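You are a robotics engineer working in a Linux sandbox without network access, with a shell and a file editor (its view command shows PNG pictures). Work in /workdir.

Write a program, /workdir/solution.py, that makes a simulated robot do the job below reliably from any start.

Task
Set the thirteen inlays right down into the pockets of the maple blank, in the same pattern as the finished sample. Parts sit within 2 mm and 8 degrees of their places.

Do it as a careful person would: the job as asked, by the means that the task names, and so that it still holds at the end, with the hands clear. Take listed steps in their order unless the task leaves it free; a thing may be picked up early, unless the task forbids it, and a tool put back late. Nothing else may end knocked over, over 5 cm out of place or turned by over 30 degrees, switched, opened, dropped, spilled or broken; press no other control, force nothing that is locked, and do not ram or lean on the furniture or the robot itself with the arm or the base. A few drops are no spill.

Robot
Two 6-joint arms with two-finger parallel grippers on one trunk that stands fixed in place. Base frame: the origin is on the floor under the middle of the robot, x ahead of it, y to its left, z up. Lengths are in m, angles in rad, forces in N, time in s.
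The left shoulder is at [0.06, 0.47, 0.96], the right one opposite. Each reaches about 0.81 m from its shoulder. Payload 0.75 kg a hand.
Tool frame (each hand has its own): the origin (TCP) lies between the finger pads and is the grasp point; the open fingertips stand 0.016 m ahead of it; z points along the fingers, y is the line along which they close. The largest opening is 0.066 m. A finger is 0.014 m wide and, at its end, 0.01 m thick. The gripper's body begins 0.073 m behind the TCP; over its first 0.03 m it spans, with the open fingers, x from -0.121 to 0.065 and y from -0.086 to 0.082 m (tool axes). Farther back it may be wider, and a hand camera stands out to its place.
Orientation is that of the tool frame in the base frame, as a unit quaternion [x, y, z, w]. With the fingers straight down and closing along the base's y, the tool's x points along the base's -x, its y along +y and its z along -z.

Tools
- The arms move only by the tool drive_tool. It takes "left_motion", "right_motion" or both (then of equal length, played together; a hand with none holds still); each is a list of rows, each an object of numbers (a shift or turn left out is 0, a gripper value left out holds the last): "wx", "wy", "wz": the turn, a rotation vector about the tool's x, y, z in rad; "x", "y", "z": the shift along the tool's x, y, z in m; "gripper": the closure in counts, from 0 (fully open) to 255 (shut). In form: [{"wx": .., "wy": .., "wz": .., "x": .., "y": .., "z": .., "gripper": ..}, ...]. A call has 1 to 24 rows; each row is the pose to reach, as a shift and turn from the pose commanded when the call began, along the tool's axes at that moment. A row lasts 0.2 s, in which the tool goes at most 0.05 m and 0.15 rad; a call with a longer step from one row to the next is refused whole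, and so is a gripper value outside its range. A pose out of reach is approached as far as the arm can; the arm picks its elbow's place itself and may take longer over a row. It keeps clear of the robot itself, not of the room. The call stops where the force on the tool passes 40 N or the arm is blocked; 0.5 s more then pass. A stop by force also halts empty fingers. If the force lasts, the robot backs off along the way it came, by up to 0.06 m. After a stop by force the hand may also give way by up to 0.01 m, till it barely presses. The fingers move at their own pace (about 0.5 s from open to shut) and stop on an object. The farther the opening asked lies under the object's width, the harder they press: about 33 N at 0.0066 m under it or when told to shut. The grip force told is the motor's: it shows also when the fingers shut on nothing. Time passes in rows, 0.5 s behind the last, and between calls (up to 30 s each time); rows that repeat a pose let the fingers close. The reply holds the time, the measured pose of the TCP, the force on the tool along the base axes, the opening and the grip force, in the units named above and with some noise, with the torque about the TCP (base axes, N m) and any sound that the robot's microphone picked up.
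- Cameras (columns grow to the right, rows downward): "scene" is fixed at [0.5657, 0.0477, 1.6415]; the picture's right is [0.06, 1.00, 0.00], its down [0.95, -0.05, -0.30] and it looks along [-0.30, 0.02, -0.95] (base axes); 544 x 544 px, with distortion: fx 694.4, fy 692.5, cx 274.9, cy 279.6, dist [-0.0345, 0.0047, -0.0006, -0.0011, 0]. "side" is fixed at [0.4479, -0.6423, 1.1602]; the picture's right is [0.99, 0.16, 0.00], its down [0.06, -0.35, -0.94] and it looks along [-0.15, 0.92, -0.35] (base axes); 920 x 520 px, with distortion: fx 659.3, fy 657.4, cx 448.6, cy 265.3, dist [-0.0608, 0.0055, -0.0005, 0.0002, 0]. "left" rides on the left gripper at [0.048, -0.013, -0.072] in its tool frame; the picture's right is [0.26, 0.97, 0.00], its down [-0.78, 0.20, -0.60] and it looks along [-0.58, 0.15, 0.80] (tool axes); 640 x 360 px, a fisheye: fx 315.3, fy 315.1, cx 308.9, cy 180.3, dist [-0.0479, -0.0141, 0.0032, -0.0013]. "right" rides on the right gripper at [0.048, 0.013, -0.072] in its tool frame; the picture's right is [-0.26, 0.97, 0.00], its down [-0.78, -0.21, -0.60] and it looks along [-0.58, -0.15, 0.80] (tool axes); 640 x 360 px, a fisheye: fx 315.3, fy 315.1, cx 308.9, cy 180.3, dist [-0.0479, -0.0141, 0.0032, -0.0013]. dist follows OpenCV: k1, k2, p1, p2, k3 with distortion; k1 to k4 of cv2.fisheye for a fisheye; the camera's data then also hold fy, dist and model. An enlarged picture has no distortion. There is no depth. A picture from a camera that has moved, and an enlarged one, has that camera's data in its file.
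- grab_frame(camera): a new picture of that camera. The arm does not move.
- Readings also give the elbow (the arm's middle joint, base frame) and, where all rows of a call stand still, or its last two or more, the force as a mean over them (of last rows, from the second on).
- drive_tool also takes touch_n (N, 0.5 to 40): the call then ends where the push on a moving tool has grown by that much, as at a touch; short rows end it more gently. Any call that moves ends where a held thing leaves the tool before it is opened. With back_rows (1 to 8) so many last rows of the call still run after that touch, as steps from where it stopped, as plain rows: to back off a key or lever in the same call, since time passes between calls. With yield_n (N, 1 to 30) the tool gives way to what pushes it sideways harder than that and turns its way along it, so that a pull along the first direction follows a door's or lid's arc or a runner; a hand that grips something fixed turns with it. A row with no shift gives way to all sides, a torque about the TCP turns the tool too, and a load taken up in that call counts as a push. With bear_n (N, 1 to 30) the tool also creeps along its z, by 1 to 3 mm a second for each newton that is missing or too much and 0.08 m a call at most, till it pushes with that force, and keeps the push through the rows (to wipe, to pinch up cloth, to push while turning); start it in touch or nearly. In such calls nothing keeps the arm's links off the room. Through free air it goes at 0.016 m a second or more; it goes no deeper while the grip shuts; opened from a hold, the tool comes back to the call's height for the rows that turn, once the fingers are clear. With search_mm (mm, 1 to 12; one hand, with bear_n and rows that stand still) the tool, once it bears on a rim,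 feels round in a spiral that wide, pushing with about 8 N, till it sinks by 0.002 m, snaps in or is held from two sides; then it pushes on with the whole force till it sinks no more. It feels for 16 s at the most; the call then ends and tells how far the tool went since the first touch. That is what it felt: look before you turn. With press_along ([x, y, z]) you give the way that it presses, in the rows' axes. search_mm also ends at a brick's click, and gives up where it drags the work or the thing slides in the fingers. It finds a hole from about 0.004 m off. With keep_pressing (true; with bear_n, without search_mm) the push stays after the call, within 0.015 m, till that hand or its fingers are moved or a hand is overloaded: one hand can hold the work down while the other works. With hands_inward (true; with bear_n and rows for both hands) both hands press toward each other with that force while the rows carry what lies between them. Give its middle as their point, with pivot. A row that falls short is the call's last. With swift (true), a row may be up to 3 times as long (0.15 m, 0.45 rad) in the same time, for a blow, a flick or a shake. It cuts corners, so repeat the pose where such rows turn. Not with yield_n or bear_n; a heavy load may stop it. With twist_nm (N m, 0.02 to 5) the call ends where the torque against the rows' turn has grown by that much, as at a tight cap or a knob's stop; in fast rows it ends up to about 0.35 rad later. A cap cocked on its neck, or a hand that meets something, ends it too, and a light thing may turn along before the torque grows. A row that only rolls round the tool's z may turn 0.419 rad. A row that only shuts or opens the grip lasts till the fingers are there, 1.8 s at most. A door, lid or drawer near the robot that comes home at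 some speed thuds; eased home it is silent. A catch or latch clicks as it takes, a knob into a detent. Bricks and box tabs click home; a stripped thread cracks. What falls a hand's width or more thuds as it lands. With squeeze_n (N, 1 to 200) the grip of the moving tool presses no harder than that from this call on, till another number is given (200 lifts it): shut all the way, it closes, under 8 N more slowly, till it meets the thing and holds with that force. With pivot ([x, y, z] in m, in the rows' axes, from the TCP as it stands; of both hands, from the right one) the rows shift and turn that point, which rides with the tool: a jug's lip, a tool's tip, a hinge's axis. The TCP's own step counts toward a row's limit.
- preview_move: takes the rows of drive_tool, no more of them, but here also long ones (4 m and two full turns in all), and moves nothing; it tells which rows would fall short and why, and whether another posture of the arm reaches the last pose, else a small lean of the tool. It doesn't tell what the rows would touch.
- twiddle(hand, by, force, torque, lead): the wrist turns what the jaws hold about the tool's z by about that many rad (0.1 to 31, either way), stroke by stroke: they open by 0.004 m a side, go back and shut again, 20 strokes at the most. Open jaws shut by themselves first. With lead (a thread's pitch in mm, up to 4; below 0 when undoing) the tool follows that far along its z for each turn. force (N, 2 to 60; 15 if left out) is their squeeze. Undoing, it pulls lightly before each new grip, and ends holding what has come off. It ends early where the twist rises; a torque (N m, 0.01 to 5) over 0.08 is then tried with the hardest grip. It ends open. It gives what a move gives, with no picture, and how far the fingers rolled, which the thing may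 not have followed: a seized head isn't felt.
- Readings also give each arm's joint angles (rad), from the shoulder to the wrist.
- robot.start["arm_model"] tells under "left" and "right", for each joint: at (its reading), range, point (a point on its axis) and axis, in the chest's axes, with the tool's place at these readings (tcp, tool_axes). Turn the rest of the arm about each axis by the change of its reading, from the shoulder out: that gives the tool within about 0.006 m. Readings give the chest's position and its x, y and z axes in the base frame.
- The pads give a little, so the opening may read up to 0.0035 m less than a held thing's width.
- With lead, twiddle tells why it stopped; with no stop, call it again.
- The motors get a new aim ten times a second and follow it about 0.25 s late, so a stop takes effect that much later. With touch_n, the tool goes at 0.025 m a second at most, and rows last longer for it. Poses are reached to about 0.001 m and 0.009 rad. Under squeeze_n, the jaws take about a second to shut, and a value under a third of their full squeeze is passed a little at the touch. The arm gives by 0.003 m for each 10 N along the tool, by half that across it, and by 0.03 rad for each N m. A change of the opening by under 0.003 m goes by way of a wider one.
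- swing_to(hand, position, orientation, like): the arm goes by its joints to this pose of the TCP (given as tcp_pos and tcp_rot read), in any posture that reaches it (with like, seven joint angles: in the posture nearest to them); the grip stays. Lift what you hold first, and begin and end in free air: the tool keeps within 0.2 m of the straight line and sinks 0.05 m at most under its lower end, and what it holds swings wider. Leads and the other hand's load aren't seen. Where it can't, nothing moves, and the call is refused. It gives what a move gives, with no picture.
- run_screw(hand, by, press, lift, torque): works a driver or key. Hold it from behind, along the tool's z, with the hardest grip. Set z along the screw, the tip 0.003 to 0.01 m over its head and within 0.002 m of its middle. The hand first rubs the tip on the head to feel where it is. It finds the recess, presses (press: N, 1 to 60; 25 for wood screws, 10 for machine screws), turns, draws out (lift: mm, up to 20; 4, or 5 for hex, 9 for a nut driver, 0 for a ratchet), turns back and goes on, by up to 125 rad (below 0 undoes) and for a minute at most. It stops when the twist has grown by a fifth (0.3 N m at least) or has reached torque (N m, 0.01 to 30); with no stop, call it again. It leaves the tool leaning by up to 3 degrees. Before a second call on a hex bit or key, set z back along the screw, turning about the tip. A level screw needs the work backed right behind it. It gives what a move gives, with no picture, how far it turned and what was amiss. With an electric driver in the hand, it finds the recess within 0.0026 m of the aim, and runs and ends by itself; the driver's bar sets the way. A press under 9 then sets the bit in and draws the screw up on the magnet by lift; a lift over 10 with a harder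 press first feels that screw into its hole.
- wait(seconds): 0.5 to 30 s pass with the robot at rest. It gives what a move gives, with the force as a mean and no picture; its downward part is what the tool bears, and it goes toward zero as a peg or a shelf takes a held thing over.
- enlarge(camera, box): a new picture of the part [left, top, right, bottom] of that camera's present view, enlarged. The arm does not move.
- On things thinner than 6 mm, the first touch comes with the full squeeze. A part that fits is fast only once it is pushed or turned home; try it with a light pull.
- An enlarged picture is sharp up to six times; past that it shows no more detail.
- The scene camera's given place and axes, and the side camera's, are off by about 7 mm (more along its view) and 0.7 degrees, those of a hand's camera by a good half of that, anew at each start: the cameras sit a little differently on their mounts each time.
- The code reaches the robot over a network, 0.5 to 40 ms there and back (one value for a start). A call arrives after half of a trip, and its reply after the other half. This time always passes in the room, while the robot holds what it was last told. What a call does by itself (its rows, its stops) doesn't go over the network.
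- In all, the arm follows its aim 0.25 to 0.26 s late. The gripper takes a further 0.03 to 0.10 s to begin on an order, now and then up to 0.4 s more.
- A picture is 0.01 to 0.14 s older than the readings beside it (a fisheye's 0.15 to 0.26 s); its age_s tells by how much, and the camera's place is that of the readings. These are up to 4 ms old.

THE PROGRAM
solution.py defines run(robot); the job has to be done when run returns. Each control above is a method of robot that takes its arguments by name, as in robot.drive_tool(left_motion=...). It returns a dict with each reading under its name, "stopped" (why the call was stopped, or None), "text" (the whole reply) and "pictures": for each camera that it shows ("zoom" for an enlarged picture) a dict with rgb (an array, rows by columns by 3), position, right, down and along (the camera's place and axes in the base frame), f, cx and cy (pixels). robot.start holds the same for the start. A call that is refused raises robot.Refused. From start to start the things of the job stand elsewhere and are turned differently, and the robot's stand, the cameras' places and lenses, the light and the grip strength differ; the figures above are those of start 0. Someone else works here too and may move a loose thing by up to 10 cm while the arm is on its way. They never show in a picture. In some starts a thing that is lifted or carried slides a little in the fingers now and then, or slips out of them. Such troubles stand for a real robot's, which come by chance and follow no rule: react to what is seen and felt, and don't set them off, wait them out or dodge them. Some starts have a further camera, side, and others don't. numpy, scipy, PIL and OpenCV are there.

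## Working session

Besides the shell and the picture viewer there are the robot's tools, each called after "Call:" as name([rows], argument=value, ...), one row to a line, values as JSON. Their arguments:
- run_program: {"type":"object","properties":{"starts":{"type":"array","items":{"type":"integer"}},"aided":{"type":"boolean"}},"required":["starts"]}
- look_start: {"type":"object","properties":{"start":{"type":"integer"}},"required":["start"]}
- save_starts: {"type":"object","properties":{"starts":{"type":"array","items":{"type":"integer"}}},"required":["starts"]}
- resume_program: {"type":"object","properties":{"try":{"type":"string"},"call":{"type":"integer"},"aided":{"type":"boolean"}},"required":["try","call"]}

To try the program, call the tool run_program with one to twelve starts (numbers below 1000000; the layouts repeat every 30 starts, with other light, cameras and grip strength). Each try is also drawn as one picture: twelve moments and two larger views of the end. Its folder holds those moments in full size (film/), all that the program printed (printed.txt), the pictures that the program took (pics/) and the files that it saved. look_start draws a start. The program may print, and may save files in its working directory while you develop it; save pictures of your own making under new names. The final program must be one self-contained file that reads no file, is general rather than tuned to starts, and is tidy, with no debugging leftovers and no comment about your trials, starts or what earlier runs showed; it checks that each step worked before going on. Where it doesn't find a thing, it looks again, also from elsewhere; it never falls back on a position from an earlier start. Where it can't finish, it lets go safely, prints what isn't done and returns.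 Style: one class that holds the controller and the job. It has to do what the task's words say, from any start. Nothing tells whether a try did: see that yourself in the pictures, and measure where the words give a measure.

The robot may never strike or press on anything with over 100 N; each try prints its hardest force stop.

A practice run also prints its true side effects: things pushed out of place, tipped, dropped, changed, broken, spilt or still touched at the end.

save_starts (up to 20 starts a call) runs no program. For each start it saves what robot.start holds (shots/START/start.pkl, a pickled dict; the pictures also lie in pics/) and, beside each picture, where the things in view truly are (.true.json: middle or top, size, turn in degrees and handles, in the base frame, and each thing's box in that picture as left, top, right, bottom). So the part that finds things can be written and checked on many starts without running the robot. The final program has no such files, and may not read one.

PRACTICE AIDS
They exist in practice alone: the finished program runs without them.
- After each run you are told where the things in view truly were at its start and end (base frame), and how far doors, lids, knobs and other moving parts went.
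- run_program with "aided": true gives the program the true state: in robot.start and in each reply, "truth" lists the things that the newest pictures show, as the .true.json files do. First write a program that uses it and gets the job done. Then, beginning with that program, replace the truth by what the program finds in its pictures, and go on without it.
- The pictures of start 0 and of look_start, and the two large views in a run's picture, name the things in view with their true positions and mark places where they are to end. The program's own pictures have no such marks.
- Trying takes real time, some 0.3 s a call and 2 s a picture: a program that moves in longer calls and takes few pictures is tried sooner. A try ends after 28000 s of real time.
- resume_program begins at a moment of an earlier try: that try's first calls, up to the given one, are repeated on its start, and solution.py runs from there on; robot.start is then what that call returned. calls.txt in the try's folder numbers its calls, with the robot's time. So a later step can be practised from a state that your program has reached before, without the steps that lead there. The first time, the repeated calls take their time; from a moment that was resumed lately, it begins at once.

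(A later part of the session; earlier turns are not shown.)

```bash
cd /workdir; ls; wc -l src/*.py; cat mk.sh lg.sh
```

```text
bcand.py
bench.py
blist.py
bview.py
cands.log
cands.pkl
cands.py
col.pkl
dev.py
drops.py
dry.py
dry2.py
dry3.py
ds.pkl
ds.py
ed.py
endpics.py
exp
final_026.py
hard.py
ins.py
judge.pkl
kin.py
layouts.pkl
lg.sh
lint.py
mc.py
mc2.py
mc3.py
mk.sh
mont.py
picks.py
pics
runs
shots
solution.py
src
src_023
src_025
src_026
src_old
src_old2
src_old3
start0
t1.py
t10.py
t11.py
t12.py
t13.py
t14.py
t15.py
t16.py
t17.py
t18.py
t19.py
t2.py
t20.py
t21.py
t22.py
t23.py
t24.py
t25.py
t26.py
t27.py
t28.py
t29.py
t3.py
t30.py
t31.py
t32.py
t33.py
t34.py
t35.py
t36.py
t37.py
t38.py
t39.py
t4.py
t40.py
t42.py
t5.py
t6.py
t7.py
t8.py
t9.py
tune.py
tune2.py
tune3.py
tune4.py
tune5.py
v.py
   200 src/a_geom.py
    43 src/b_things.py
   416 src/c_vision.py
   111 src/d_arm.py
   190 src/e_plan.py
  1119 src/m_job.py
  2079 total
#!/bin/bash
cd /workdir
printf '%s\n' "$(for f in src/*.py; do cat $f; echo; echo; done; [ -n "$1" ] && cat exp/devhead.py "$@")" > solution.py
#!/bin/bash
# lg.sh RUN START FROM TO : compact log between calls
awk -v a=${3:-0} -v b=${4:-99999} '$1+0>=a && $1+0<=b' /workdir/runs/$(printf %03d $1)_start$2/log.txt | sed -e 's/ drive_tool stopped in row . (.* hand): it sank.*measured one/ SANK/' -e "s/'the [a-z]* tool went since the first touch: //" -e 's/ q \[.*//' -e 's/  */ /g' | cut -c1-200
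```

```bash
cd /workdir; cat src/m_job.py | sed -n 1,420p
```

```text
# ---------------------------------------------------------------- the job

ZERO_SD = np.array([1.0, 0.3, 0.5, 2.2, 2.2, 2.0]) * DEG    # how far the joints' readings may be off
FLEX_SD = np.r_[np.full(3, 0.7 * MM), np.full(3, 0.4 * DEG)]  # what else is off, and changes with the posture
SQUEEZE, PAD_GIVE = 25, 1.1 * MM
SLIDE = 0.4                                                 # how far the tips slide outward for each length pressed in
MOST_TRIES, MOST_FAILURES, MOST_SETBACKS, MOST_SEARCHES, MOST_MISHAPS = 7, 7, 6, 8, 70
OUT_OF_TURN = 10                                            # the cost of filling a pocket before its turn
AWKWARD = 5                                                 # a plan that costs more is not tried twice as it is
BLANK_SLIDES = np.array([-32, -18, 0, 15]) * MM             # how far the blank may be slid from its place, across
SLIDING_LAG = 7 * MM                                        # how far the hand trails its command then
HEADINGS, LEANS = pairings(np.arange(-8, 9) * 15 * DEG, np.arange(-2, 9) * 7 * DEG)


class Mishap(Exception):
    """A step did not work out."""


class InlaySetter:
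    """Controls both arms and sets the inlays.

    A Kalman filter holds the errors of both arms (joint zeros and flex) and the place of the blank; each picture
    of the blank from a hand's camera improves them.
    """

    def __init__(self, robot):
        self.robot = robot
        self.arms = {side: Record(side=side, zeros=slice(12 * k, 12 * k + 6), flex=slice(12 * k + 6, 12 * k + 12),
                                  joints=None, command=None, direction=np.zeros(6), doubt=5.0, parked=False, held=None,
                                  mount=CAMERA_MOUNTS[side], lens=robot.start['pictures'][side])
                     for k, side in enumerate(SIDES)}
        self.state = np.zeros(27)
        self.variance = np.diag(np.r_[ZERO_SD, FLEX_SD, ZERO_SD, FLEX_SD, 0, 0, 0] ** 2)
        self.bench = self.board = self.sample = self.scene_fix = None
        self.casts = {camera: np.zeros(2) for camera in (*SIDES, 'scene')}
        self.colours, self.earlier = [None] * len(POCKETS), []
        self.loose, self.setbacks, self.done, self.reviewed = [], [], set(), set()
        self.failures, self.searches, self.troubled = np.zeros(len(POCKETS)), 0, False
        self.take_readings(robot.start)

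    # ------------------------------------------------------------ where things are

    def call(self, control, **arguments):
        try:
            return getattr(self.robot, control)(**arguments)
        except self.robot.Refused as refusal:
            raise Mishap(f'{control} was refused: {refusal}') from refusal

    def take_readings(self, reply):
        for side, arm in self.arms.items():
            joints = np.array(reply[side + '_joint angles'])[[0, 1, 3, 4, 5, 6]] * JOINT_SIGNS[side]
            if arm.joints is not None:
                kept = np.exp(-np.abs(joints - arm.joints).max() / 0.3)
                self.state[arm.flex] *= kept
                self.variance[arm.flex] *= kept
                self.variance[:, arm.flex] *= kept
                self.variance[arm.flex, arm.flex] += np.diag(FLEX_SD ** 2) * (1 - kept ** 2)
            arm.joints, arm.opening = joints, reply[side + '_opening']

    def hand(self, arm):
        """Where the hand truly is, as far as that is known."""
        return moved(hand_at(arm.side, arm.joints + self.state[arm.zeros]), self.state[arm.flex])

    def posture(self, arm, hand):
        """The joint readings at which the hand truly has this pose."""
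        return joints_for(arm.side, moved(hand, -self.state[arm.flex])) - self.state[arm.zeros]

    def effort(self, arm, hands):
        return strain(joints_for(arm.side, hands) - self.state[arm.zeros])

    @property
    def blank(self):
        return shift(self.state[24:26], BLANK_HEIGHT) @ about('z', self.state[26])

    def doubt_blank(self, place_sd, turn_sd):
        self.variance[24:, 24:] += np.diag([place_sd, place_sd, turn_sd]) ** 2

    def assume_blank(self, at):
        self.state[24:] = twist(at)[[0, 1, 5]]
        self.doubt_blank(15 * MM, 1.5 * DEG)

    def seat(self, pocket):
        return self.blank @ SEATS[pocket]

    def mouth(self, pocket):
        return carry(self.blank, POCKETS[pocket][1][:3, 3])

    def seated(self, pockets):
        """Inlays set in these pockets, as pairs of a solid and its pose."""
        return [(SOLIDS[POCKETS[k][0]], self.seat(k)) for k in pockets]

    def fixtures(self):
        """What stands on the bench, as pairs of a solid and its pose."""
        if self.bench is None:
            return []
        return ([(solid, self.bench) for solid in NEIGHBOURS] + [(BLANK_BODY, self.blank), (BLANK_BASE, self.blank)]
                + [(SAMPLE_BODY, self.sample)] * (self.sample is not None))

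    def room(self, without=None, filled=None):
        """Height maps of all that the hand has to keep clear of: first the robot's stand, then what is on the bench."""
        things = [box(rectangle(0.1, 0.7), shift(0.1, 0, 0), 0.845)]
        if self.bench is None:
            return height_maps(things + [box(rectangle(0.4, 0.6), shift(0.6, 0, 0), 0.85)])
        things += [carry(at, solid.corners) for solid, at in self.fixtures()]
        if self.board is not None:
            things.append(box(BOARD_OUTLINE, self.board, BOARD_HEIGHT - 1 * MM))
        things += [carry(at, solid.corners) for solid, at in self.seated(self.done if filled is None else filled)]
        things += [carry(inlay.pose, SOLIDS[inlay.shape].corners) for inlay in self.loose if inlay is not without]
        return height_maps(things)

    def floor_at(self, place):
        """The height of what a loose inlay at this place lies on."""
        if (np.abs(carry(inverse(self.blank), place)[:2]) < [20 * MM, 186 * MM]).all():
            return BLANK_HEIGHT
        if self.board is not None and (np.abs(carry(inverse(self.board), place)[:2]) < BOARD_OUTLINE.max(0)).all():
            return BOARD_HEIGHT
        return TABLE

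    # ------------------------------------------------------------ moving

    def send(self, arm, commands, opening=None, **options):
        """Drives the arm through joint commands, in as many rows and calls as that needs."""
        rows = [arm.command]
        for command in commands:
            step = gap(hand_at(arm.side, rows[-1]) @ TCP, hand_at(arm.side, command) @ TCP)
            count = 1 + int(max(np.linalg.norm(step[:3]) / 0.04, np.linalg.norm(step[3:]) / 0.125))
            rows += list(np.linspace(rows[-1], command, count + 1)[1:])
        grip = {} if opening is None else {'gripper': float(np.clip(255 * (1 - opening / WIDEST), 0, 255))}
        for first in range(1, len(rows), 24):
            batch, origin = rows[first:first + 24], inverse(hand_at(arm.side, arm.command) @ TCP)
            motion = [dict(zip(('x', 'y', 'z', 'wx', 'wy', 'wz'),
                               twist(origin @ hand_at(arm.side, row) @ TCP).tolist()), **grip) for row in batch]
            reply = self.call('drive_tool', **{arm.side + '_motion': motion}, **options)
            self.take_readings(reply)
            arm.command = batch[-1]
            if reply['stopped']:
                arm.command, arm.doubt = arm.joints, 5.0
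                raise Mishap(f"the {arm.side} arm stopped: {reply['stopped']}")

    def follow(self, arm, path, free=True, **options):
        """Leads the joints along a path, commanding them ahead by their sag and friction.

        Rows are relative, so what the joints miss in free air is put down to the command that the next rows start from.
        """
        commands, last = [], arm.joints
        arm.doubt += 0.1 + 8 * np.abs(path[-1] - last).max()
        for joints in path:
            arm.direction = np.where(np.abs(joints - last) > 0.0007, np.sign(joints - last), arm.direction)
            commands.append(joints - SAG + arm.direction * STICTION)
            last = joints
        self.send(arm, commands, **options)
        if free:
            arm.doubt /= 1 + arm.doubt
            arm.command = arm.command + arm.doubt * (arm.joints - last)

    def line(self, arm, end, step=8 * MM):
        start = self.hand(arm)
        span = gap(start, end)
        count = 1 + int(max(np.linalg.norm(span[:3]) / step, np.linalg.norm(span[3:]) / (6 * step)))
        return [self.posture(arm, between(start, end, (k + 1) / count)) for k in range(count)]

    def run_up(self, arm, hand):
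        """Postures that bring each joint to this pose from the same side every time, as on the way down."""
        joints, above = self.posture(arm, hand), self.posture(arm, backed_off(hand, 3 * MM))
        behind = above - 0.003 * np.sign(joints - above + 0.0003)
        return [behind, behind, behind, joints, joints]

    def settle(self, arm, hand, across, height=np.inf):
        """Brings the hand to a pose nearby, several times if need be, till it is within these bounds of it."""
        for _ in range(5):
            miss = gap(hand, self.hand(arm))
            if (np.linalg.norm(miss[:2]) < across and abs(miss[2]) < min(height, 2 * across)
                    and np.abs(miss[3:]).max() < 1.2 * DEG):
                break
            self.follow(arm, self.line(arm, backed_off(hand, 3 * MM))[:-1] + self.run_up(arm, hand))

    def withdraw(self, arm, distance, **options):
        self.follow(arm, self.line(arm, backed_off(self.hand(arm), distance), 4 * MM), **options)

    def travel(self, arm, hand, **options):
        """Takes the hand to a pose, in a bow over whatever lies between; the other arm makes way first."""
        for other in self.arms.values():
            if other is not arm:
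                self.park(other)
        arm.parked = False
        start, end = arm.joints, self.posture(arm, hand)
        a, b = hand_at(arm.side, start)[:3, 3], hand_at(arm.side, end)[:3, 3]
        count = 1 + int(max(np.linalg.norm(b - a) / 0.035, np.abs(end - start)[3:].sum() / 0.16))
        top, maps = max(a[2], b[2], 0.83 * (count > 3)), self.room()
        points = hand_points(max(arm.opening, options.get('opening') or 0))
        if arm.held:
            points = np.vstack([points, carry(arm.held.at, SOLIDS[arm.held.shape].corners)])
        for _ in range(3):
            path = [joints_to(arm.side, start + (end - start) * share, np.r_[(a + (b - a) * share)[:2], top])
                    for share in np.arange(count + 1) / count]
            hands = np.array([hand_at(arm.side, joints + self.state[arm.zeros]) for joints in path])
            lack = intrusion(maps, hands, points).max() + (28 * MM if count > 3 else 8 * MM)
            if lack < 1 * MM:
                break
            top += lack
        self.follow(arm, path[:1] + path + self.run_up(arm, hand), **options)

    def park(self, arm):
        """Takes the arm up and back, out of the other arm's way and out of the scene camera's view."""
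        if arm.parked:
            return
        hand = self.hand(arm)
        if hand[2, 3] < 0.9:
            self.follow(arm, [joints_to(arm.side, arm.joints, np.r_[hand[:2, 3], 0.93])] * 2)
        joints = joints_for(arm.side, leaning([0.25, 0.85 * SHOULDERS[arm.side][1], 1.0], 0, 0))
        tool = hand_at(arm.side, joints) @ TCP
        self.take_readings(self.call('swing_to', hand=arm.side, position=tool[:3, 3].tolist(),
                                     orientation=Rotation.from_matrix(tool[:3, :3]).as_quat().tolist(),
                                     like=np.insert(joints * JOINT_SIGNS[arm.side], 2, 0).tolist()))
        arm.command, arm.direction, arm.doubt, arm.parked = joints, np.zeros(6), 5.0, True

    def park_both(self):
        for arm in self.arms.values():
            self.park(arm)

    def set_fingers(self, arm, opening, **options):
        self.send(arm, [arm.command], opening=opening, **options)

    def widest_opening(self, maps, hand, width, choices):
        """The widest of these openings beyond the width that brings the fingers no nearer to anything."""
        depths = [max(intrusion(maps, hand[None], hand_points(width + extra))[1, 0], 0) for extra in choices]
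        return width + max(extra for extra, depth in zip(choices, depths) if depth < depths[0] + 0.5 * MM)

    # ------------------------------------------------------------ looking

    def look(self, arm, target, width):
        """An enlarged picture, by the hand's camera, of about this width round a point."""
        hand, lens = self.hand(arm), arm.lens
        seen = carry(inverse(hand @ arm.mount), target)
        angle = np.arctan2(np.hypot(*seen[:2]), seen[2])
        middle = [lens['cx'], lens['cy']] + lens['f'] * angle * (1 + lens['dist'][0] * angle ** 2) * unit(seen[:2])
        size = np.array(lens['rgb'].shape[1::-1])
        half = int(np.clip(lens['f'] * np.arctan2(width / 2, np.linalg.norm(seen)), 54, size.min() / 2))
        middle = np.clip(middle, half, size - half).astype(int)
        reply = self.call('enlarge', camera=arm.side, box=np.r_[middle - half, middle + half].tolist())
        picture = as_picture(reply['pictures']['zoom'])
        picture.at, picture.cast = hand @ arm.mount, self.casts[arm.side]
        block(picture, fingers(hand, arm.held.width + 0.2 * MM if arm.held else arm.opening))
        return picture

    def view(self, target, distance, width, arms=None, heading=None, lean=10 * DEG):
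        """Takes a hand's camera to where it sees a point past the fingers, and returns the arm and the picture."""
        maps, options = self.room(), []
        for arm in arms or self.arms.values():
            ahead = shift(-arm.mount[:3, 3] - distance * unit([-0.3, -arm.mount[1, 3] / 0.1, 1]))
            hands = np.array([leaning(target, *angles) @ ahead for angles in zip(HEADINGS, LEANS)])
            costs = self.effort(arm, hands) + 2 * (LEANS - lean) ** 2 + 0.2 * arm.parked
            costs += 0.05 * HEADINGS ** 2 if heading is None else 0.5 * (1 - np.cos(HEADINGS - heading))
            for spot in np.c_[ring(10 * MM, 6), np.full(6, -4 * MM)] + target:
                costs += 0.6 * hidden((hands @ arm.mount)[:, :3, 3], spot, self.fixtures())
            depths = intrusion(maps, hands, hand_points(40 * MM))[-1]
            costs += np.where(depths < -10 * MM, 0, np.inf)
            options.append((costs.min(), arm, hands[costs.argmin()]))
        cost, arm, hand = min(options, key=lambda option: option[0])
        if np.isinf(cost):
            if distance > 0.3:
                raise Mishap('no hand can look there')
            return self.view(target, distance + 0.025, width, arms, heading, lean)
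        self.travel(arm, hand, opening=None if arm.held else 40 * MM)
        return arm, self.look(arm, target, width)

    def overview(self):
        """A picture of the bench by the scene camera, put together from enlargements."""
        self.park_both()
        whole, side, shots = as_picture(self.robot.start['pictures']['scene']), 190, []
        region = pixels(whole, box(rectangle(0.21, 0.28), self.bench @ shift(-0.01, 0, 0), TABLE)).astype(np.float32)
        size = np.array(whole.rgb.shape[1::-1])
        low, high = np.clip(region.min(0), 0, size - side), np.clip(region.max(0), side, size) - side
        counts = 1 + np.ceil(np.maximum(high - low, 0) / (side - 6)).astype(int)
        for corner in itertools.product(*(np.linspace(*ends).astype(int) for ends in zip(low, high, counts))):
            tile = (rectangle(side / 2, side / 2) + corner + side / 2).astype(np.float32)
            if cv2.intersectConvexConvex(region, tile)[0] > 0:
                reply = self.call('enlarge', camera='scene', box=np.r_[corner, np.add(corner, side)].tolist())
                shots.append(reply['pictures']['zoom'])
        picture = stitched(shots)
        if self.scene_fix is None:
            turns = np.arange(-8, 9) * 0.3 * DEG
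            score, at = match_row(picture, contrast(picture, 25), self.blank, (0.03, 0.03), turns)
            if score > 0.4:
                self.scene_fix = self.blank @ inverse(at)
                self.casts['scene'] = colour_cast([picture], at, MAPLE_FROM_ABOVE)
        if self.scene_fix is not None:
            picture.at, picture.cast = self.scene_fix @ picture.at, self.casts['scene']
            self.find_sample(picture)
            self.follow_blank(picture)
        self.find_board(picture)
        return picture

    def follow_blank(self, picture):
        """Notices in an overview whether the blank has been moved, and where to."""
        free = picture.free
        block(picture, [] if self.sample is None else [(SAMPLE_BODY, self.sample)])
        image, picture.free, picture.bodies = contrast(picture, 25), free, []
        here = match_row(picture, image, self.blank, (4 * MM, 4 * MM), np.arange(-2, 3) * 0.5 * DEG)
        anywhere = match_row(picture, image, self.bench, (0.16, 0.16), np.arange(-45, 46) * DEG)
        if anywhere[0] > max(0.35, here[0] + 0.08):
            self.assume_blank(anywhere[1])

    def sweep(self, targets):
        """Pictures of the bench: first by the scene camera, then by the hands, from over each of these points."""
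        yield self.overview()
        for target in targets():
            yield self.view(target, 0.22, 0.3)[1]

    def find_own_fingertips(self, arm):
        """Measures where the hand's camera sits, from the outline of the open fingers."""
        given, edges = inverse(CAMERA_MOUNTS[arm.side]), finger_edges(arm.opening)
        picture = self.look(arm, carry(self.hand(arm), [0, 0, -0.01]), 0.12)
        guess = slide(picture, [shift(0, 0, z * MM) @ given for z in (0, -4, 4, -8, 8)], lambda _: edges, 14 * MM,
                      0.6 * MM)
        fit = fit_pose(picture, guess, lambda _: edges, spread(8 * MM, 0.1 * DEG), [2 * MM, 1 * MM, 0.5 * MM], given)
        if fit.support > 0.6:
            arm.mount = inverse(fit.at)
        return fit.support > 0.6

    def fit_blank(self, arm, picture, pocket, reach=4 * MM, guess=None):
        """Fits the blank round a pocket and learns from that; returns whether it was found."""
        near = shift(POCKETS[pocket][1][:3, 3])
        expected = inverse(picture.at) @ self.blank @ near
        start = expected if guess is None else inverse(picture.at) @ guess @ near
        eye = carry(near, inverse(start)[:3, 3])
        parts = [BLANK_EDGES, some(BASE_EDGES, ~hidden(BASE_EDGES.points, eye, [(BLANK_BODY, pose())], 0.7 * MM))]
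        for k, (shape, _) in enumerate(POCKETS):
            edges = placed(visible_edges(SOLIDS[shape], carry(inverse(SEATS[k]), eye)), SEATS[k])
            edges.blur += 0.15 * MM
            parts.append(some(edges, edges.points[:, 2] > 0.5 * MM) if k in self.done else POCKET_EDGES[k])
        model, inlays = joined(parts), [(SOLIDS[POCKETS[k][0]], SEATS[k]) for k in self.done]
        model = placed(some(model, ~hidden(model.points, eye, inlays, -0.4 * MM)), inverse(near))
        bodies = [(solid, inverse(picture.at) @ at) for solid, at in picture.bodies]

        def edges_for(at):
            return some(model, ~hidden(carry(at, model.points), np.zeros(3), bodies, 0.7 * MM))

        def fitted(share):
            first = slide(picture, [shift(unit(start[:3, 3]) * reach * share) @ start], edges_for, reach, 0.6 * MM)
            return fit_pose(picture, first, edges_for, spread(reach, 6 * reach),
                            [0.6 * reach, 2 * MM, 1 * MM, 0.5 * MM], start)

        fit = fitted(0)
        if fit.count < 200 or fit.support < 0.8:
            fit = max([fit, *map(fitted, (-0.5, 0.5, -1, 1))], key=lambda other: other.evidence)
        if fit.support < 0.5 or fit.count < 12:
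            return False
        self.learn(arm, self.blank @ near, twist(inverse(expected) @ fit.at), fit.information)
        picture.at = self.hand(arm) @ arm.mount
        picture.bodies = [(solid, picture.at @ at) for solid, at in bodies]
        return True

    def learn(self, arm, spot, surprise, information):
        """Updates the filter: a spot of the blank was seen off its expected pose by surprise, in its own axes."""
        hand, joint_rates = chain(arm.side, arm.joints + self.state[arm.zeros])
        lever, rates = np.eye(6), np.zeros((6, 27))
        lever[:3, 3:] = np.cross(np.eye(3), spot[:3, 3] - hand[:3, 3]).T
        rates[:, arm.zeros], rates[:, arm.flex] = -lever @ joint_rates, -lever
        rates[:, 24:] = np.c_[np.eye(6)[:, :2], np.r_[np.cross(UP, spot[:3, 3] - self.blank[:3, 3]), UP]]
        rates = np.kron(np.eye(2), spot[:3, :3].T) @ rates
        noise = np.linalg.inv(information + spread(0.05, 0.5)) + np.linalg.inv(spread(0.25 * MM, 0.2 * DEG))
        if surprise @ np.linalg.solve(rates @ self.variance @ rates.T + noise, surprise) > 25:
            self.doubt_blank(np.linalg.norm(surprise[:2]), abs(surprise[5]))
        gain = self.variance @ rates.T @ np.linalg.inv(rates @ self.variance @ rates.T + noise)
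        self.state += gain @ surprise
        self.variance -= gain @ rates @ self.variance

    def sight_blank(self, arm, pocket, search, turn_range):
        """Looks for the blank from well above a pocket, and learns from it; returns whether it was found."""
        _, picture = self.view(self.mouth(pocket), 0.2, 0.3, [arm], heading=0)
        score, at = match_row(picture, contrast(picture, 25), self.blank, (search, search),
                              np.arange(-turn_range, turn_range, 0.7 * DEG))
        return score > 0.2 and self.fit_blank(arm, picture, pocket, 8 * MM, at)

    def find_blank(self):
        """Finds the blank anywhere on the bench, by the fixed cameras or else by the hands."""
        self.park_both()
        middle, turns = shift(0.55, 0, BLANK_HEIGHT), np.arange(-30, 31) * DEG
        for camera in ('scene', 'side', 'left', 'right'):
            if camera in SIDES:
                picture = self.view(carry(middle, [0, 0.2 * SHOULDERS[camera][1], 0]), 0.3, 0.6, [self.arms[camera]])[1]
            elif camera in self.robot.start['pictures']:
                picture = as_picture(self.call('grab_frame', camera=camera)['pictures'][camera])
            else:
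                continue
            size = 11 * MM * picture.f / np.linalg.norm(picture.at[:3, 3] - middle[:3, 3])
            score, at = match_row(picture, contrast(picture, size), middle, (0.2, 0.25), turns)
            if score > 0.45:
                self.bench = at if self.bench is None else self.bench
                return self.assume_blank(at)
        raise Mishap('the blank is not in sight')

    def calibrate(self, arm):
        """Measures the arm's errors on the blank, from afar and then closely in several postures."""
        outer = len(POCKETS) - 2 if arm.side == 'left' else 1
        inner, inward = (outer + 6) // 2, -np.sign(SHOULDERS[arm.side][1])
        for place in ([0.4, -0.14 * inward, 0.93], [0.45, -0.1 * inward, 0.9], [0.36, -0.2 * inward, 0.96]):
            self.travel(arm, leaning(place, 0, 0.3), opening=WIDEST)
            if self.find_own_fingertips(arm):
                break
        if not any(self.sight_blank(arm, pocket, 0.05, 8 * DEG) for pocket in (inner, outer, 6)):
            raise Mishap(f'the {arm.side} hand does not see the blank')
        pictures = []
        for pocket, heading, lean in ((inner, 0.7, 0.2), (outer, 1.7, 0), (outer, -0.6, 0.1), (inner, 0.4, 0.7)):
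            _, picture = self.view(self.mouth(pocket), 0.135, 0.13, [arm], heading * inward, lean)
            if self.fit_blank(arm, picture, pocket, 12 * MM):
                pictures.append(picture)
        self.casts[arm.side] = colour_cast(pictures, self.blank, MAPLE)

    def find_sample(self, picture):
        """Finds the sample as a row of brightly coloured patches behind the blank; returns whether it is seen."""
        image = (1 - 2 * np.max([paint(picture, colour) for colour in HUES], 0)) * picture.free
        places = [] if self.sample is None else [(self.sample, (0.015, 0.015), np.arange(-3, 4))]
        places.append((shift(0.11, 0, SAMPLE_HEIGHT - BLANK_HEIGHT) @ self.blank, (0.065, 0.12), np.arange(-25, 26)))
        for frame, search, turns in places:
            score, at = match_row(picture, image, frame, search, turns * DEG)
            if score > 0.23:
                if not self.earlier and self.sample is not None and np.abs(gap(self.sample, at)[:2]).max() > 16 * MM:
                    self.colours = [None] * len(POCKETS)
```

```bash
cd /workdir; cat src/m_job.py | sed -n 420,780p
```

```text
                    self.colours = [None] * len(POCKETS)
                self.sample = at
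                return True
        return False

    def read_sample(self, picture):
        """Reads the colours of those inlays of the sample that the picture shows."""
        if not self.find_sample(picture):
            return
        tints = [paint(picture, colour, 0.8) for colour in COLOURS]
        for k, (_, pocket) in enumerate(POCKETS):
            spots = pixels(picture, carry(self.sample @ pocket, np.c_[ring(1.5 * MM, 8), np.zeros(8)]))
            if inside(picture, spots).all() and sample(picture.free.astype(np.float32), spots).min() > 0.9:
                shares = np.array([sample(tint, spots).mean() for tint in tints])
                if shares.max() > 0.7 and shares.sum() - shares.max() < 0.3:
                    self.colours[k] = COLOURS[shares.argmax()]

    def learn_pattern(self):
        def targets():
            for k in (3, 9, 1, 11, 6, 0, 12, 4, 8):
                if None in self.colours[max(k - 2, 0):k + 3]:
                    guess = shift(0.11, 0, 0.02) @ self.blank if self.sample is None else self.sample
                    yield carry(guess, POCKETS[k][1][:3, 3])

        pictures = []
        for picture in self.sweep(targets):
            self.read_sample(picture)
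            pictures.append(picture)
            if None not in self.colours:
                return pictures[0]
        raise Mishap('the pattern of the sample cannot be read')

    def kind(self, pocket):
        return self.colours[pocket], POCKETS[pocket][0]

    def find_board(self, picture):
        """Finds the felt board as the place where its outline holds the most white."""
        lab, frame = picture.lab, shift(-0.1, 0, BOARD_HEIGHT - BLANK_HEIGHT) @ self.bench
        white = ((np.hypot(lab[..., 1], lab[..., 2]) < 14) & (lab[..., 0] > 0.75 * np.percentile(lab[..., 0], 97)))
        template = np.pad(np.ones((38, 177), np.float32), 4, constant_values=-2)
        score, at = match_row(picture, white.astype(np.float32), frame, (0.12, 0.12), np.arange(-30, 31) * DEG,
                              template=template)
        if score > 0.4:
            self.board = at

    def ground(self, picture, pixel):
        """Where a loose inlay seen at this pixel would be, and how the ground is there: see find_inlays."""
        place = on_plane(picture, pixel, BLANK_HEIGHT + THICKNESS / 2)
        if (np.abs(carry(inverse(self.blank), place)[:2]) < [21 * MM, 160 * MM]).all():
            taken = any(np.linalg.norm(place - self.seat(k)[:3, 3]) < 12 * MM for k in self.done)
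            return None if taken else place, None
        place = on_plane(picture, pixel, BOARD_HEIGHT + THICKNESS / 2)
        if self.floor_at(place) != BOARD_HEIGHT:
            place = on_plane(picture, pixel, TABLE + THICKNESS / 2)
        if hidden(place[None], picture.at[:3, 3], self.fixtures(), 2.5 * MM)[0]:
            return None, None
        steps = np.c_[ring(19 * MM, 48), np.zeros(48)]
        rises = np.array([self.floor_at(place + step) for step in steps]) - self.floor_at(place)
        downhill = None if self.board is None or rises.max() > 10 * MM else unit(-rises @ steps)
        x, y, _ = carry(inverse(self.bench), place)
        return place if -0.2 < x < 0.2 and -0.29 < y < 0.31 else None, downhill

    def rest_on_floor(self, inlay, eye):
        """Slides a found inlay along the line of sight till it touches what it lies on; returns whether it can."""
        solid, ray = SOLIDS[inlay.shape], inlay.pose[:3, 3] - eye
        corners = carry(inlay.pose, solid.corners)
        floor = self.floor_at(inlay.pose[:3, 3] if inlay.resting else corners[corners[:, 2].argmin()])
        if not inlay.resting:
            floor = TABLE if floor == BOARD_HEIGHT else floor - 2 * MM * (floor == BLANK_HEIGHT)
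        inlay.pose = shift(ray * (floor - lowest(inlay.shape, inlay.pose)) / ray[2]) @ inlay.pose
        height_sd, tilt_sd = (0.7 * MM, 0.5 * DEG) if inlay.resting else (2 * MM, 5 * DEG)
        inlay.variance = in_frame(scatter([3 * MM, 3 * MM, height_sd], [tilt_sd, tilt_sd, 4 * DEG]), inlay.pose[:3, :3])
        if floor > BOARD_HEIGHT:
            return self.floor_at(inlay.pose[:3, 3]) == BLANK_HEIGHT
        return min(clearance(*body, carry(inlay.pose, solid.points)).min() for body in self.fixtures()) > -4 * MM

    def note_inlays(self, picture, near=None, radius=np.inf):
        """Finds the loose inlays in a picture, or those near a point, and brings the list of them up to date."""
        def ground(pixel):
            place, downhill = self.ground(picture, pixel)
            far = place is not None and near is not None and np.linalg.norm((place - near)[:2]) > radius
            return None if far else place, downhill

        kinds = sorted({self.kind(k) for k in range(len(POCKETS)) if k not in self.done})
        found = [inlay for inlay in find_inlays(picture, kinds, ground) if self.rest_on_floor(inlay, picture.at[:3, 3])]
        self.loose = found + [old for old in self.loose if not any(clashing(old, new) for new in found)]
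        return found

    def presume(self, colour, shape, at, support):
        """Notes a loose inlay that has not been seen there, but should be there."""
        self.loose.append(Record(colour=colour, shape=shape, pose=at, support=support, resting=False,
                                 variance=scatter(2 * MM, 5 * DEG)))
        return self.loose[-1]

    def forget(self, inlay):
        self.loose = [other for other in self.loose if other is not inlay]

    def setbacks_with(self, inlay):
        """How often such an inlay could not be found, reached or gripped at this place."""
        return sum(alike(inlay, other) for other in self.setbacks)

    def candidates(self, kind):
        """The likeliest loose inlays of a kind and the empty pockets for them, both from right to left."""
        pockets = [k for k in range(len(POCKETS)) if k not in self.done and self.kind(k) == kind]
        inlays = [inlay for inlay in self.loose if kind_of(inlay) == kind and self.setbacks_with(inlay) < MOST_SETBACKS]
        inlays.sort(key=lambda inlay: 0.25 * self.setbacks_with(inlay) - inlay.support)
        return sorted(inlays[:len(pockets)], key=lambda inlay: inlay.pose[1, 3]), pockets

    def lacking(self):
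        """The kinds of which fewer loose inlays are known, and not in doubt, than there are empty pockets."""
        kinds = [self.kind(k) for k in self.open_pockets()]
        known = [kind_of(inlay) for inlay in self.loose if not self.setbacks_with(inlay)]
        return {kind for kind in kinds if known.count(kind) < kinds.count(kind)}

    def survey(self, overview):
        """Lists the loose inlays anew; where the overview shows too few, those seen before are kept in mind."""
        former, self.loose = self.loose, []
        self.note_inlays(overview)
        lacking = self.lacking()
        for old in former:
            if kind_of(old) in lacking and not any(alike(old, new) for new in self.loose):
                old.support = 0.4
                self.loose.append(old)

    def search(self):
        """Looks the bench over with the hands, from another side each time, till no inlay is lacking."""
        self.searches += 1
        self.survey(self.overview())
        swing = (0.6, 0, 1.2, -1.2)[self.searches % 4]
        for y, xs in ((0.15, (-0.15, -0.04, 0.06)), (0, (0.06, -0.04, -0.15)), (-0.15, (-0.15, -0.04, 0.06))):
            for x in xs:
                if self.lacking():
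                    target = carry(self.bench, [x, y, TABLE - BLANK_HEIGHT])
                    self.note_inlays(self.view(target, 0.22, 0.3, heading=swing - 5 * y, lean=0)[1])

    # ------------------------------------------------------------ planning

    def rate(self, maps, arm, hands, widths, extra, ceilings=np.inf):
        """A cost for each hand pose, with the fingers opening by extra from a width; infinite from its ceiling on."""
        tilts, eye = slant(hands), hands[:, 2, :3] @ unit(arm.mount[:3, 3])
        costs = 0.7 * tilts ** 2 + 3 * hands[:, 2, 1] ** 2 + 2 * np.maximum(0.6 - eye, 0) ** 2
        costs[(tilts > 64 * DEG) | (costs >= ceilings)] = np.inf
        if np.isfinite(costs).any():
            costs[np.isfinite(costs)] += self.effort(arm, hands[np.isfinite(costs)])
        costs[costs >= ceilings] = np.inf
        for width in np.unique(widths[np.isfinite(costs)]):
            chosen = np.flatnonzero(np.isfinite(costs) & (widths == width))
            for part in np.array_split(chosen, 1 + len(chosen) // 200):
                costs[part] += crowding(maps, hands[part], width, width + extra)
        return costs

    def best_hand(self, maps, hands, tolls, width, extra):
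        """The arm and the hand pose, of these, that cost the least."""
        costs = {side: self.rate(maps, arm, hands, np.full(len(hands), width), extra) + tolls + 0.2 * arm.parked
                 for side, arm in self.arms.items()}
        side = min(costs, key=lambda side: costs[side].min())
        if np.isinf(costs[side].min()):
            raise Mishap('no hand gets at the blank there')
        return self.arms[side], hands[costs[side].argmin()]

    def deliveries(self, maps, arm, shape, grasps, goals, known=None):
        """For each grasp, the cheapest way to one of the goals, or the known one: its cost and the inlay's pose."""
        count = len(grasps.hands)
        best = known or Record(costs=np.full(count, np.inf), poses=np.zeros((count, 4, 4)), goals=np.full(count, None))
        ks, spins = pairings(range(count), range(len(SYMMETRIES[shape])))
        for goal in sorted((goal for goal in goals if np.isfinite(goal.cost)), key=lambda goal: goal.cost):
            upright = goal.at @ SYMMETRIES[shape][spins]
            for tip in goal.tips:
                poses = tipped(shape, upright, (upright @ grasps.hands[ks])[:, :3, 1], tip) if tip else upright
                toll = goal.cost + 4 * tip ** 2
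                costs = toll + self.rate(maps, arm, shift(0, 0, 1 * MM) @ poses @ grasps.hands[ks], grasps.widths[ks],
                                         2.5 * MM, best.costs[ks] - toll)
                rows = costs.reshape(-1, count).argmin(0) * count + np.arange(count)
                better = costs[rows] < best.costs
                best.costs[better], best.poses[better] = costs[rows][better], poses[rows][better]
                best.goals[better] = goal
        return best

    def best_pick(self, maps, shape, at, onward):
        """The cheapest way to take up an inlay that lies so, given each arm's deliveries."""
        grasps, best = GRASPS[shape], Record(cost=np.inf)
        for side, ways in onward.items():
            arm, tolls = self.arms[side], ways.costs + grasps.costs + 0.1 * self.arms[side].parked
            spins, ks = pairings(range(len(SYMMETRIES[shape])), np.flatnonzero(tolls < best.cost))
            for roll in np.array([0, 12, -12, 22, -22]) * DEG if len(ks) else ():
                hands = at @ SYMMETRIES[shape][spins] @ grasps.hands[ks] @ about('x', roll)
                costs = tolls[ks] + grasps.roll_prices[ks] * roll ** 2
                costs += self.rate(maps, arm, hands, grasps.widths[ks], 8 * MM, best.cost - costs)
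                row = costs.argmin()
                if costs[row] < best.cost:
                    k = ks[row]
                    best = Record(cost=costs[row], arm=arm, hand=hands[row], spin=SYMMETRIES[shape][spins[row]],
                                  grasp=grasps.hands[k], width=grasps.widths[k], goal=ways.goals[k],
                                  end=ways.poses[k].copy())
        return best

    def resting_places(self, maps, shape, lying=None):
        """Goals where an inlay can be set down with room round it: flat, or lying as in that pose."""
        x, y = pairings(np.arange(-0.17, -0.05, 0.005), np.arange(-0.2, 0.2, 0.005))
        places = carry(self.bench, np.c_[x, y, np.zeros(len(x))])
        cells = tuple(np.round((places[:, :2] - MAP_CORNER) / MM).astype(int).T)
        board, table = (ndimage.distance_transform_edt(np.abs(maps[0] - level) < 0.1 * MM)[cells] * MM
                        for level in (BOARD_HEIGHT - 1 * MM, TABLE))
        merits = np.minimum(np.maximum(board, table), 30 * MM) - 6 * MM * (table > 0) - 0.06 * np.abs(places[:, 1])
        spots = []
        for k in np.argsort(-merits)[:400]:
            if len(spots) < 3 and all(np.linalg.norm((places[k] - spot)[:2]) > 0.05 for spot in spots):
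                spots.append(places[k])
        if lying is None:
            tips = min(TOPPLING[shape] - 14 * DEG, 28 * DEG) * np.array([0, 0.5, -0.5, 1, -1])
            attitude, yaws = pose(), np.arange(0, 360 / len(SPINS[shape]), 20)
        else:
            attitude, yaws, tips = pose(lying[:3, :3]), np.arange(0, 360, 30), [0]
        return [Record(at=laid(shape, shift(spot) @ about('z', yaw * DEG) @ attitude, self.floor_at(spot)), tips=tips,
                       cost=0.0, pocket=None) for spot in spots for yaw in yaws]

    def seat_goals(self, pocket):
        """Goals in a pocket: upright or, at a cost, a little tilted, which lets the arm reach farther."""
        shape, entries = POCKETS[pocket][0], [(np.zeros(3), 0.0)]
        for axis, sign in ((0, 1), (0, -1), (1, -1)):
            entries += [(SEATS[pocket][axis, :3] * sign * angle, 0.8 + 40 * angle ** 2)
                        for angle in np.array([5, 9, 12, 16]) * DEG
                        if OUTLINES[shape][:, 1 - axis].max() * np.sin(angle) < 2.4 * MM]
        return [Record(at=self.seat(pocket) @ in_pocket(shape, tilt), tilt=tilt, tips=[0], cost=cost, pocket=pocket)
                for tilt, cost in entries]

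    def plan(self, inlay, pocket):
        """How to take an inlay up, and where to: to its pocket, or first to a place where it can be taken anew."""
        shape, maps, goals, onward = inlay.shape, self.room(inlay), self.seat_goals(pocket), {}
        on_side = inlay.resting and abs(inlay.pose[2, 2]) < 0.5
        for enough, lying in ((2.5, None), (7 if on_side else np.inf, inlay.pose), (np.inf, None)):
            onward = {side: self.deliveries(maps, arm, shape, GRASPS[shape], goals, onward.get(side))
                      for side, arm in self.arms.items()}
            best = self.best_pick(maps, shape, inlay.pose, onward)
            if best.cost <= enough:
                return best
            goals = self.resting_places(maps, shape, lying)
            for goal in goals:
                goal.cost = 1.2 + self.best_pick(maps, shape, goal.at, onward).cost

    def order_pockets(self):
        """Settles which of each two neighbouring pockets is filled first, so that the fingers have the most room."""
        def cost(pocket, filled):
            shape, maps = POCKETS[pocket][0], self.room(filled=filled)
            return min(50, *((self.deliveries(maps, arm, shape, GRASPS[shape], self.seat_goals(pocket)).costs
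                              + GRASPS[shape].costs).min() for arm in self.arms.values()))

        orders = {True: (0.0, [])}
        for pocket in range(len(POCKETS)):
            options = {later: [(total + cost(pocket, filled), earlier + [filled])
                               for first, (total, earlier) in orders.items()
                               for filled in [[pocket - 1] * (not first) + [pocket + 1] * later]]
                       for later in (False, True)[:len(POCKETS) - pocket]}
            orders = {later: min(ways) for later, ways in options.items()}
        self.earlier = orders[False][1]

    def next_task(self):
        """A pocket whose turn it is, an inlay for it and a plan; awkward inlays wait till there is more room.

        An inlay that seems out of reach still gets a closer look before a pocket is filled out of turn.
        """
        pockets, best = self.open_pockets(), Record(cost=np.inf)
        tolls = {k: self.failures[k] + OUT_OF_TURN * len(set(self.earlier[k]) & set(pockets)) for k in pockets}
        for pocket in sorted(pockets, key=tolls.get):
            inlays, alternatives = self.candidates(self.kind(pocket))
            if len(inlays) == len(alternatives) and self.failures[pocket] < 2:
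                inlays = [inlays[alternatives.index(pocket)]]
            for inlay in inlays if best.cost > tolls[pocket] + 4 else ():
                plan = self.plan(inlay, pocket)
                cost = min(plan.cost, 0.8 * OUT_OF_TURN) + tolls[pocket] + 3 * self.setbacks_with(inlay)
                if cost < best.cost:
                    best = Record(cost=cost, pocket=pocket, inlay=inlay, plan=plan)
        return best

    def open_pockets(self):
        return [k for k in range(len(POCKETS)) if k not in self.done and self.failures[k] < MOST_FAILURES]

    # ------------------------------------------------------------ handling an inlay

    def inspect(self, inlay, plan):
        """Looks closely at a loose inlay, from several sides till two sightings agree, and returns it as found anew."""
        arms, heading, attempt, sightings = None, 0, self.setbacks_with(inlay), [inlay]
        if np.isfinite(plan.cost):
            arms, heading = [plan.arm], np.arctan2(-plan.hand[1, 0], -plan.hand[0, 0])
        for count, swing in enumerate(np.roll([0, 0.8, -0.8, 1.5, -1.5], -2 * attempt)[:4]):
            place = sightings[-1].pose[:3, 3]
            _, picture = self.view(place, 0.135, 0.1, arms, heading + swing)
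            found = [other for other in self.note_inlays(picture, place, 0.035) if kind_of(other) == kind_of(inlay)]
            if found:
                sightings.append(min(found, key=lambda other: apart(other, inlay) - 0.05 * other.support))
                if any(unlike(inlay.shape, old.pose, sightings[-1].pose) < 12 * DEG for old in sightings[:-1]):
                    sightings[1:] = sightings[-1:]
                    break
            elif count and len(sightings) == 1 and attempt % 2 and inlay.support > 0.6:
                self.loose = [inlay] + [other for other in self.loose if not clashing(other, inlay)]
                return inlay
            elif count and len(sightings) == 1:
                self.forget(inlay)
                raise Mishap(f'the {name(inlay)} is not where it was seen')
        best = max(sightings[1:], key=lambda other: other.merit / other.count)
        self.loose = [best] + [other for other in self.loose if other is not inlay and not clashing(other, best)]
        return best

    def track(self, arm, inlay, reach):
        """Looks at the inlay that the hand is about to take, and corrects its pose."""
        picture = self.look(arm, inlay.pose[:3, 3], 0.06)
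        slack = in_frame(scatter([0.4 * reach, 0.4 * reach, 0], [0, 0, 1.5 * DEG]), inlay.pose[:3, :3])
        fit = refit_inlay(picture, inlay, inlay.pose, inlay.variance + slack, reach)
        if fit.support < 0.65:
            starts = [shift(*aside, 0) @ inlay.pose for aside in ((0, 0), *ring(0.6 * reach, 6))]
            fit = max([fit] + [refit_inlay(picture, inlay, start, inlay.variance + slack, 0) for start in starts],
                      key=lambda other: other.merit)
        if fit.support < 0.5:
            raise Mishap(f'the {name(inlay)} is not under the hand')
        inlay.pose, inlay.variance = fit.pose, fit.variance

    def pick(self, inlay, plan):
        """Comes down over an inlay by sight, grips it and lifts it."""
        arm, relative = plan.arm, inverse(inlay.pose) @ plan.hand
        opening = self.widest_opening(self.room(inlay), plan.hand, plan.width, np.array([8, 11, 14]) * MM)
        self.travel(arm, backed_off(plan.hand, 16 * MM), opening=opening)
        self.track(arm, inlay, 6 * MM)
        self.settle(arm, backed_off(inlay.pose @ relative, 9 * MM), 2 * MM)
        for _ in range(3):
            self.settle(arm, inlay.pose @ relative, 1.6 * MM, 0.8 * MM)
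            self.track(arm, inlay, 3 * MM)
            miss = gap(inlay.pose @ relative, self.hand(arm))
            if np.linalg.norm(miss[:2]) < 2.2 * MM and abs(miss[2]) < 1.2 * MM:
                break
        self.set_fingers(arm, 0, squeeze_n=SQUEEZE)
        if abs(arm.opening + PAD_GIVE - plan.width) > 2.2 * MM:
            self.set_fingers(arm, max(opening, arm.opening + 6 * MM))
            raise Mishap(f'the fingers did not close on the {name(inlay)} as they should')
        in_pads = twist(inverse(self.hand(arm)) @ inlay.pose @ plan.spin @ plan.grasp) * [1, 0, 1, 0, 1, 0]
        at = untwist(in_pads) @ inverse(plan.grasp)
        arm.held = Record(colour=inlay.colour, shape=inlay.shape, width=plan.width, at=at, gripped=at, first=at)
        self.forget(inlay)
        self.withdraw(arm, 12 * MM)

    def refit_held(self, arm, picture):
        """Measures how the inlay sits in the fingers, where it may have slid or turned; returns whether it is seen."""
        held, hand = arm.held, self.hand(arm)
        variance = scatter([1 * MM, 0.2 * MM, 1 * MM], [0.7 * DEG, 1.5 * DEG, 1.5 * DEG])
        variance = in_frame(variance, held.gripped[:3, :3])

        def worth(fit):
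            return fit.merit - 0.9 * fit.count * np.linalg.norm(gap(hand @ held.gripped, fit.pose)[3:])

        fit = refit_inlay(picture, held, hand @ held.gripped, variance, 0)
        if fit.support < 0.7 or np.linalg.norm(gap(hand @ held.gripped, fit.pose)[:3]) > 1.2 * MM:
            sight = unit((held.at[:3, 3] - arm.mount[:3, 3]) * [1, 0, 1])
            guesses = [hand @ moved(held.gripped, np.r_[sight * ahead * MM, 0, angle * DEG, 0])
                       for ahead in (0, 4, -4) for angle in (0, 10, -10, 22, -22)]
            slid = max((refit_inlay(picture, held, guess, 9 * variance, 7 * MM) for guess in guesses), key=worth)
            if worth(slid) > worth(fit) + 0.1 * fit.count and slid.support > 0.6:
                fit, held.gripped = slid, inverse(hand) @ slid.pose
        if fit.support > 0.45:
            held.at = inverse(hand) @ fit.pose
        return fit.support > 0.45

    def best_delivery(self, arm, goals):
```

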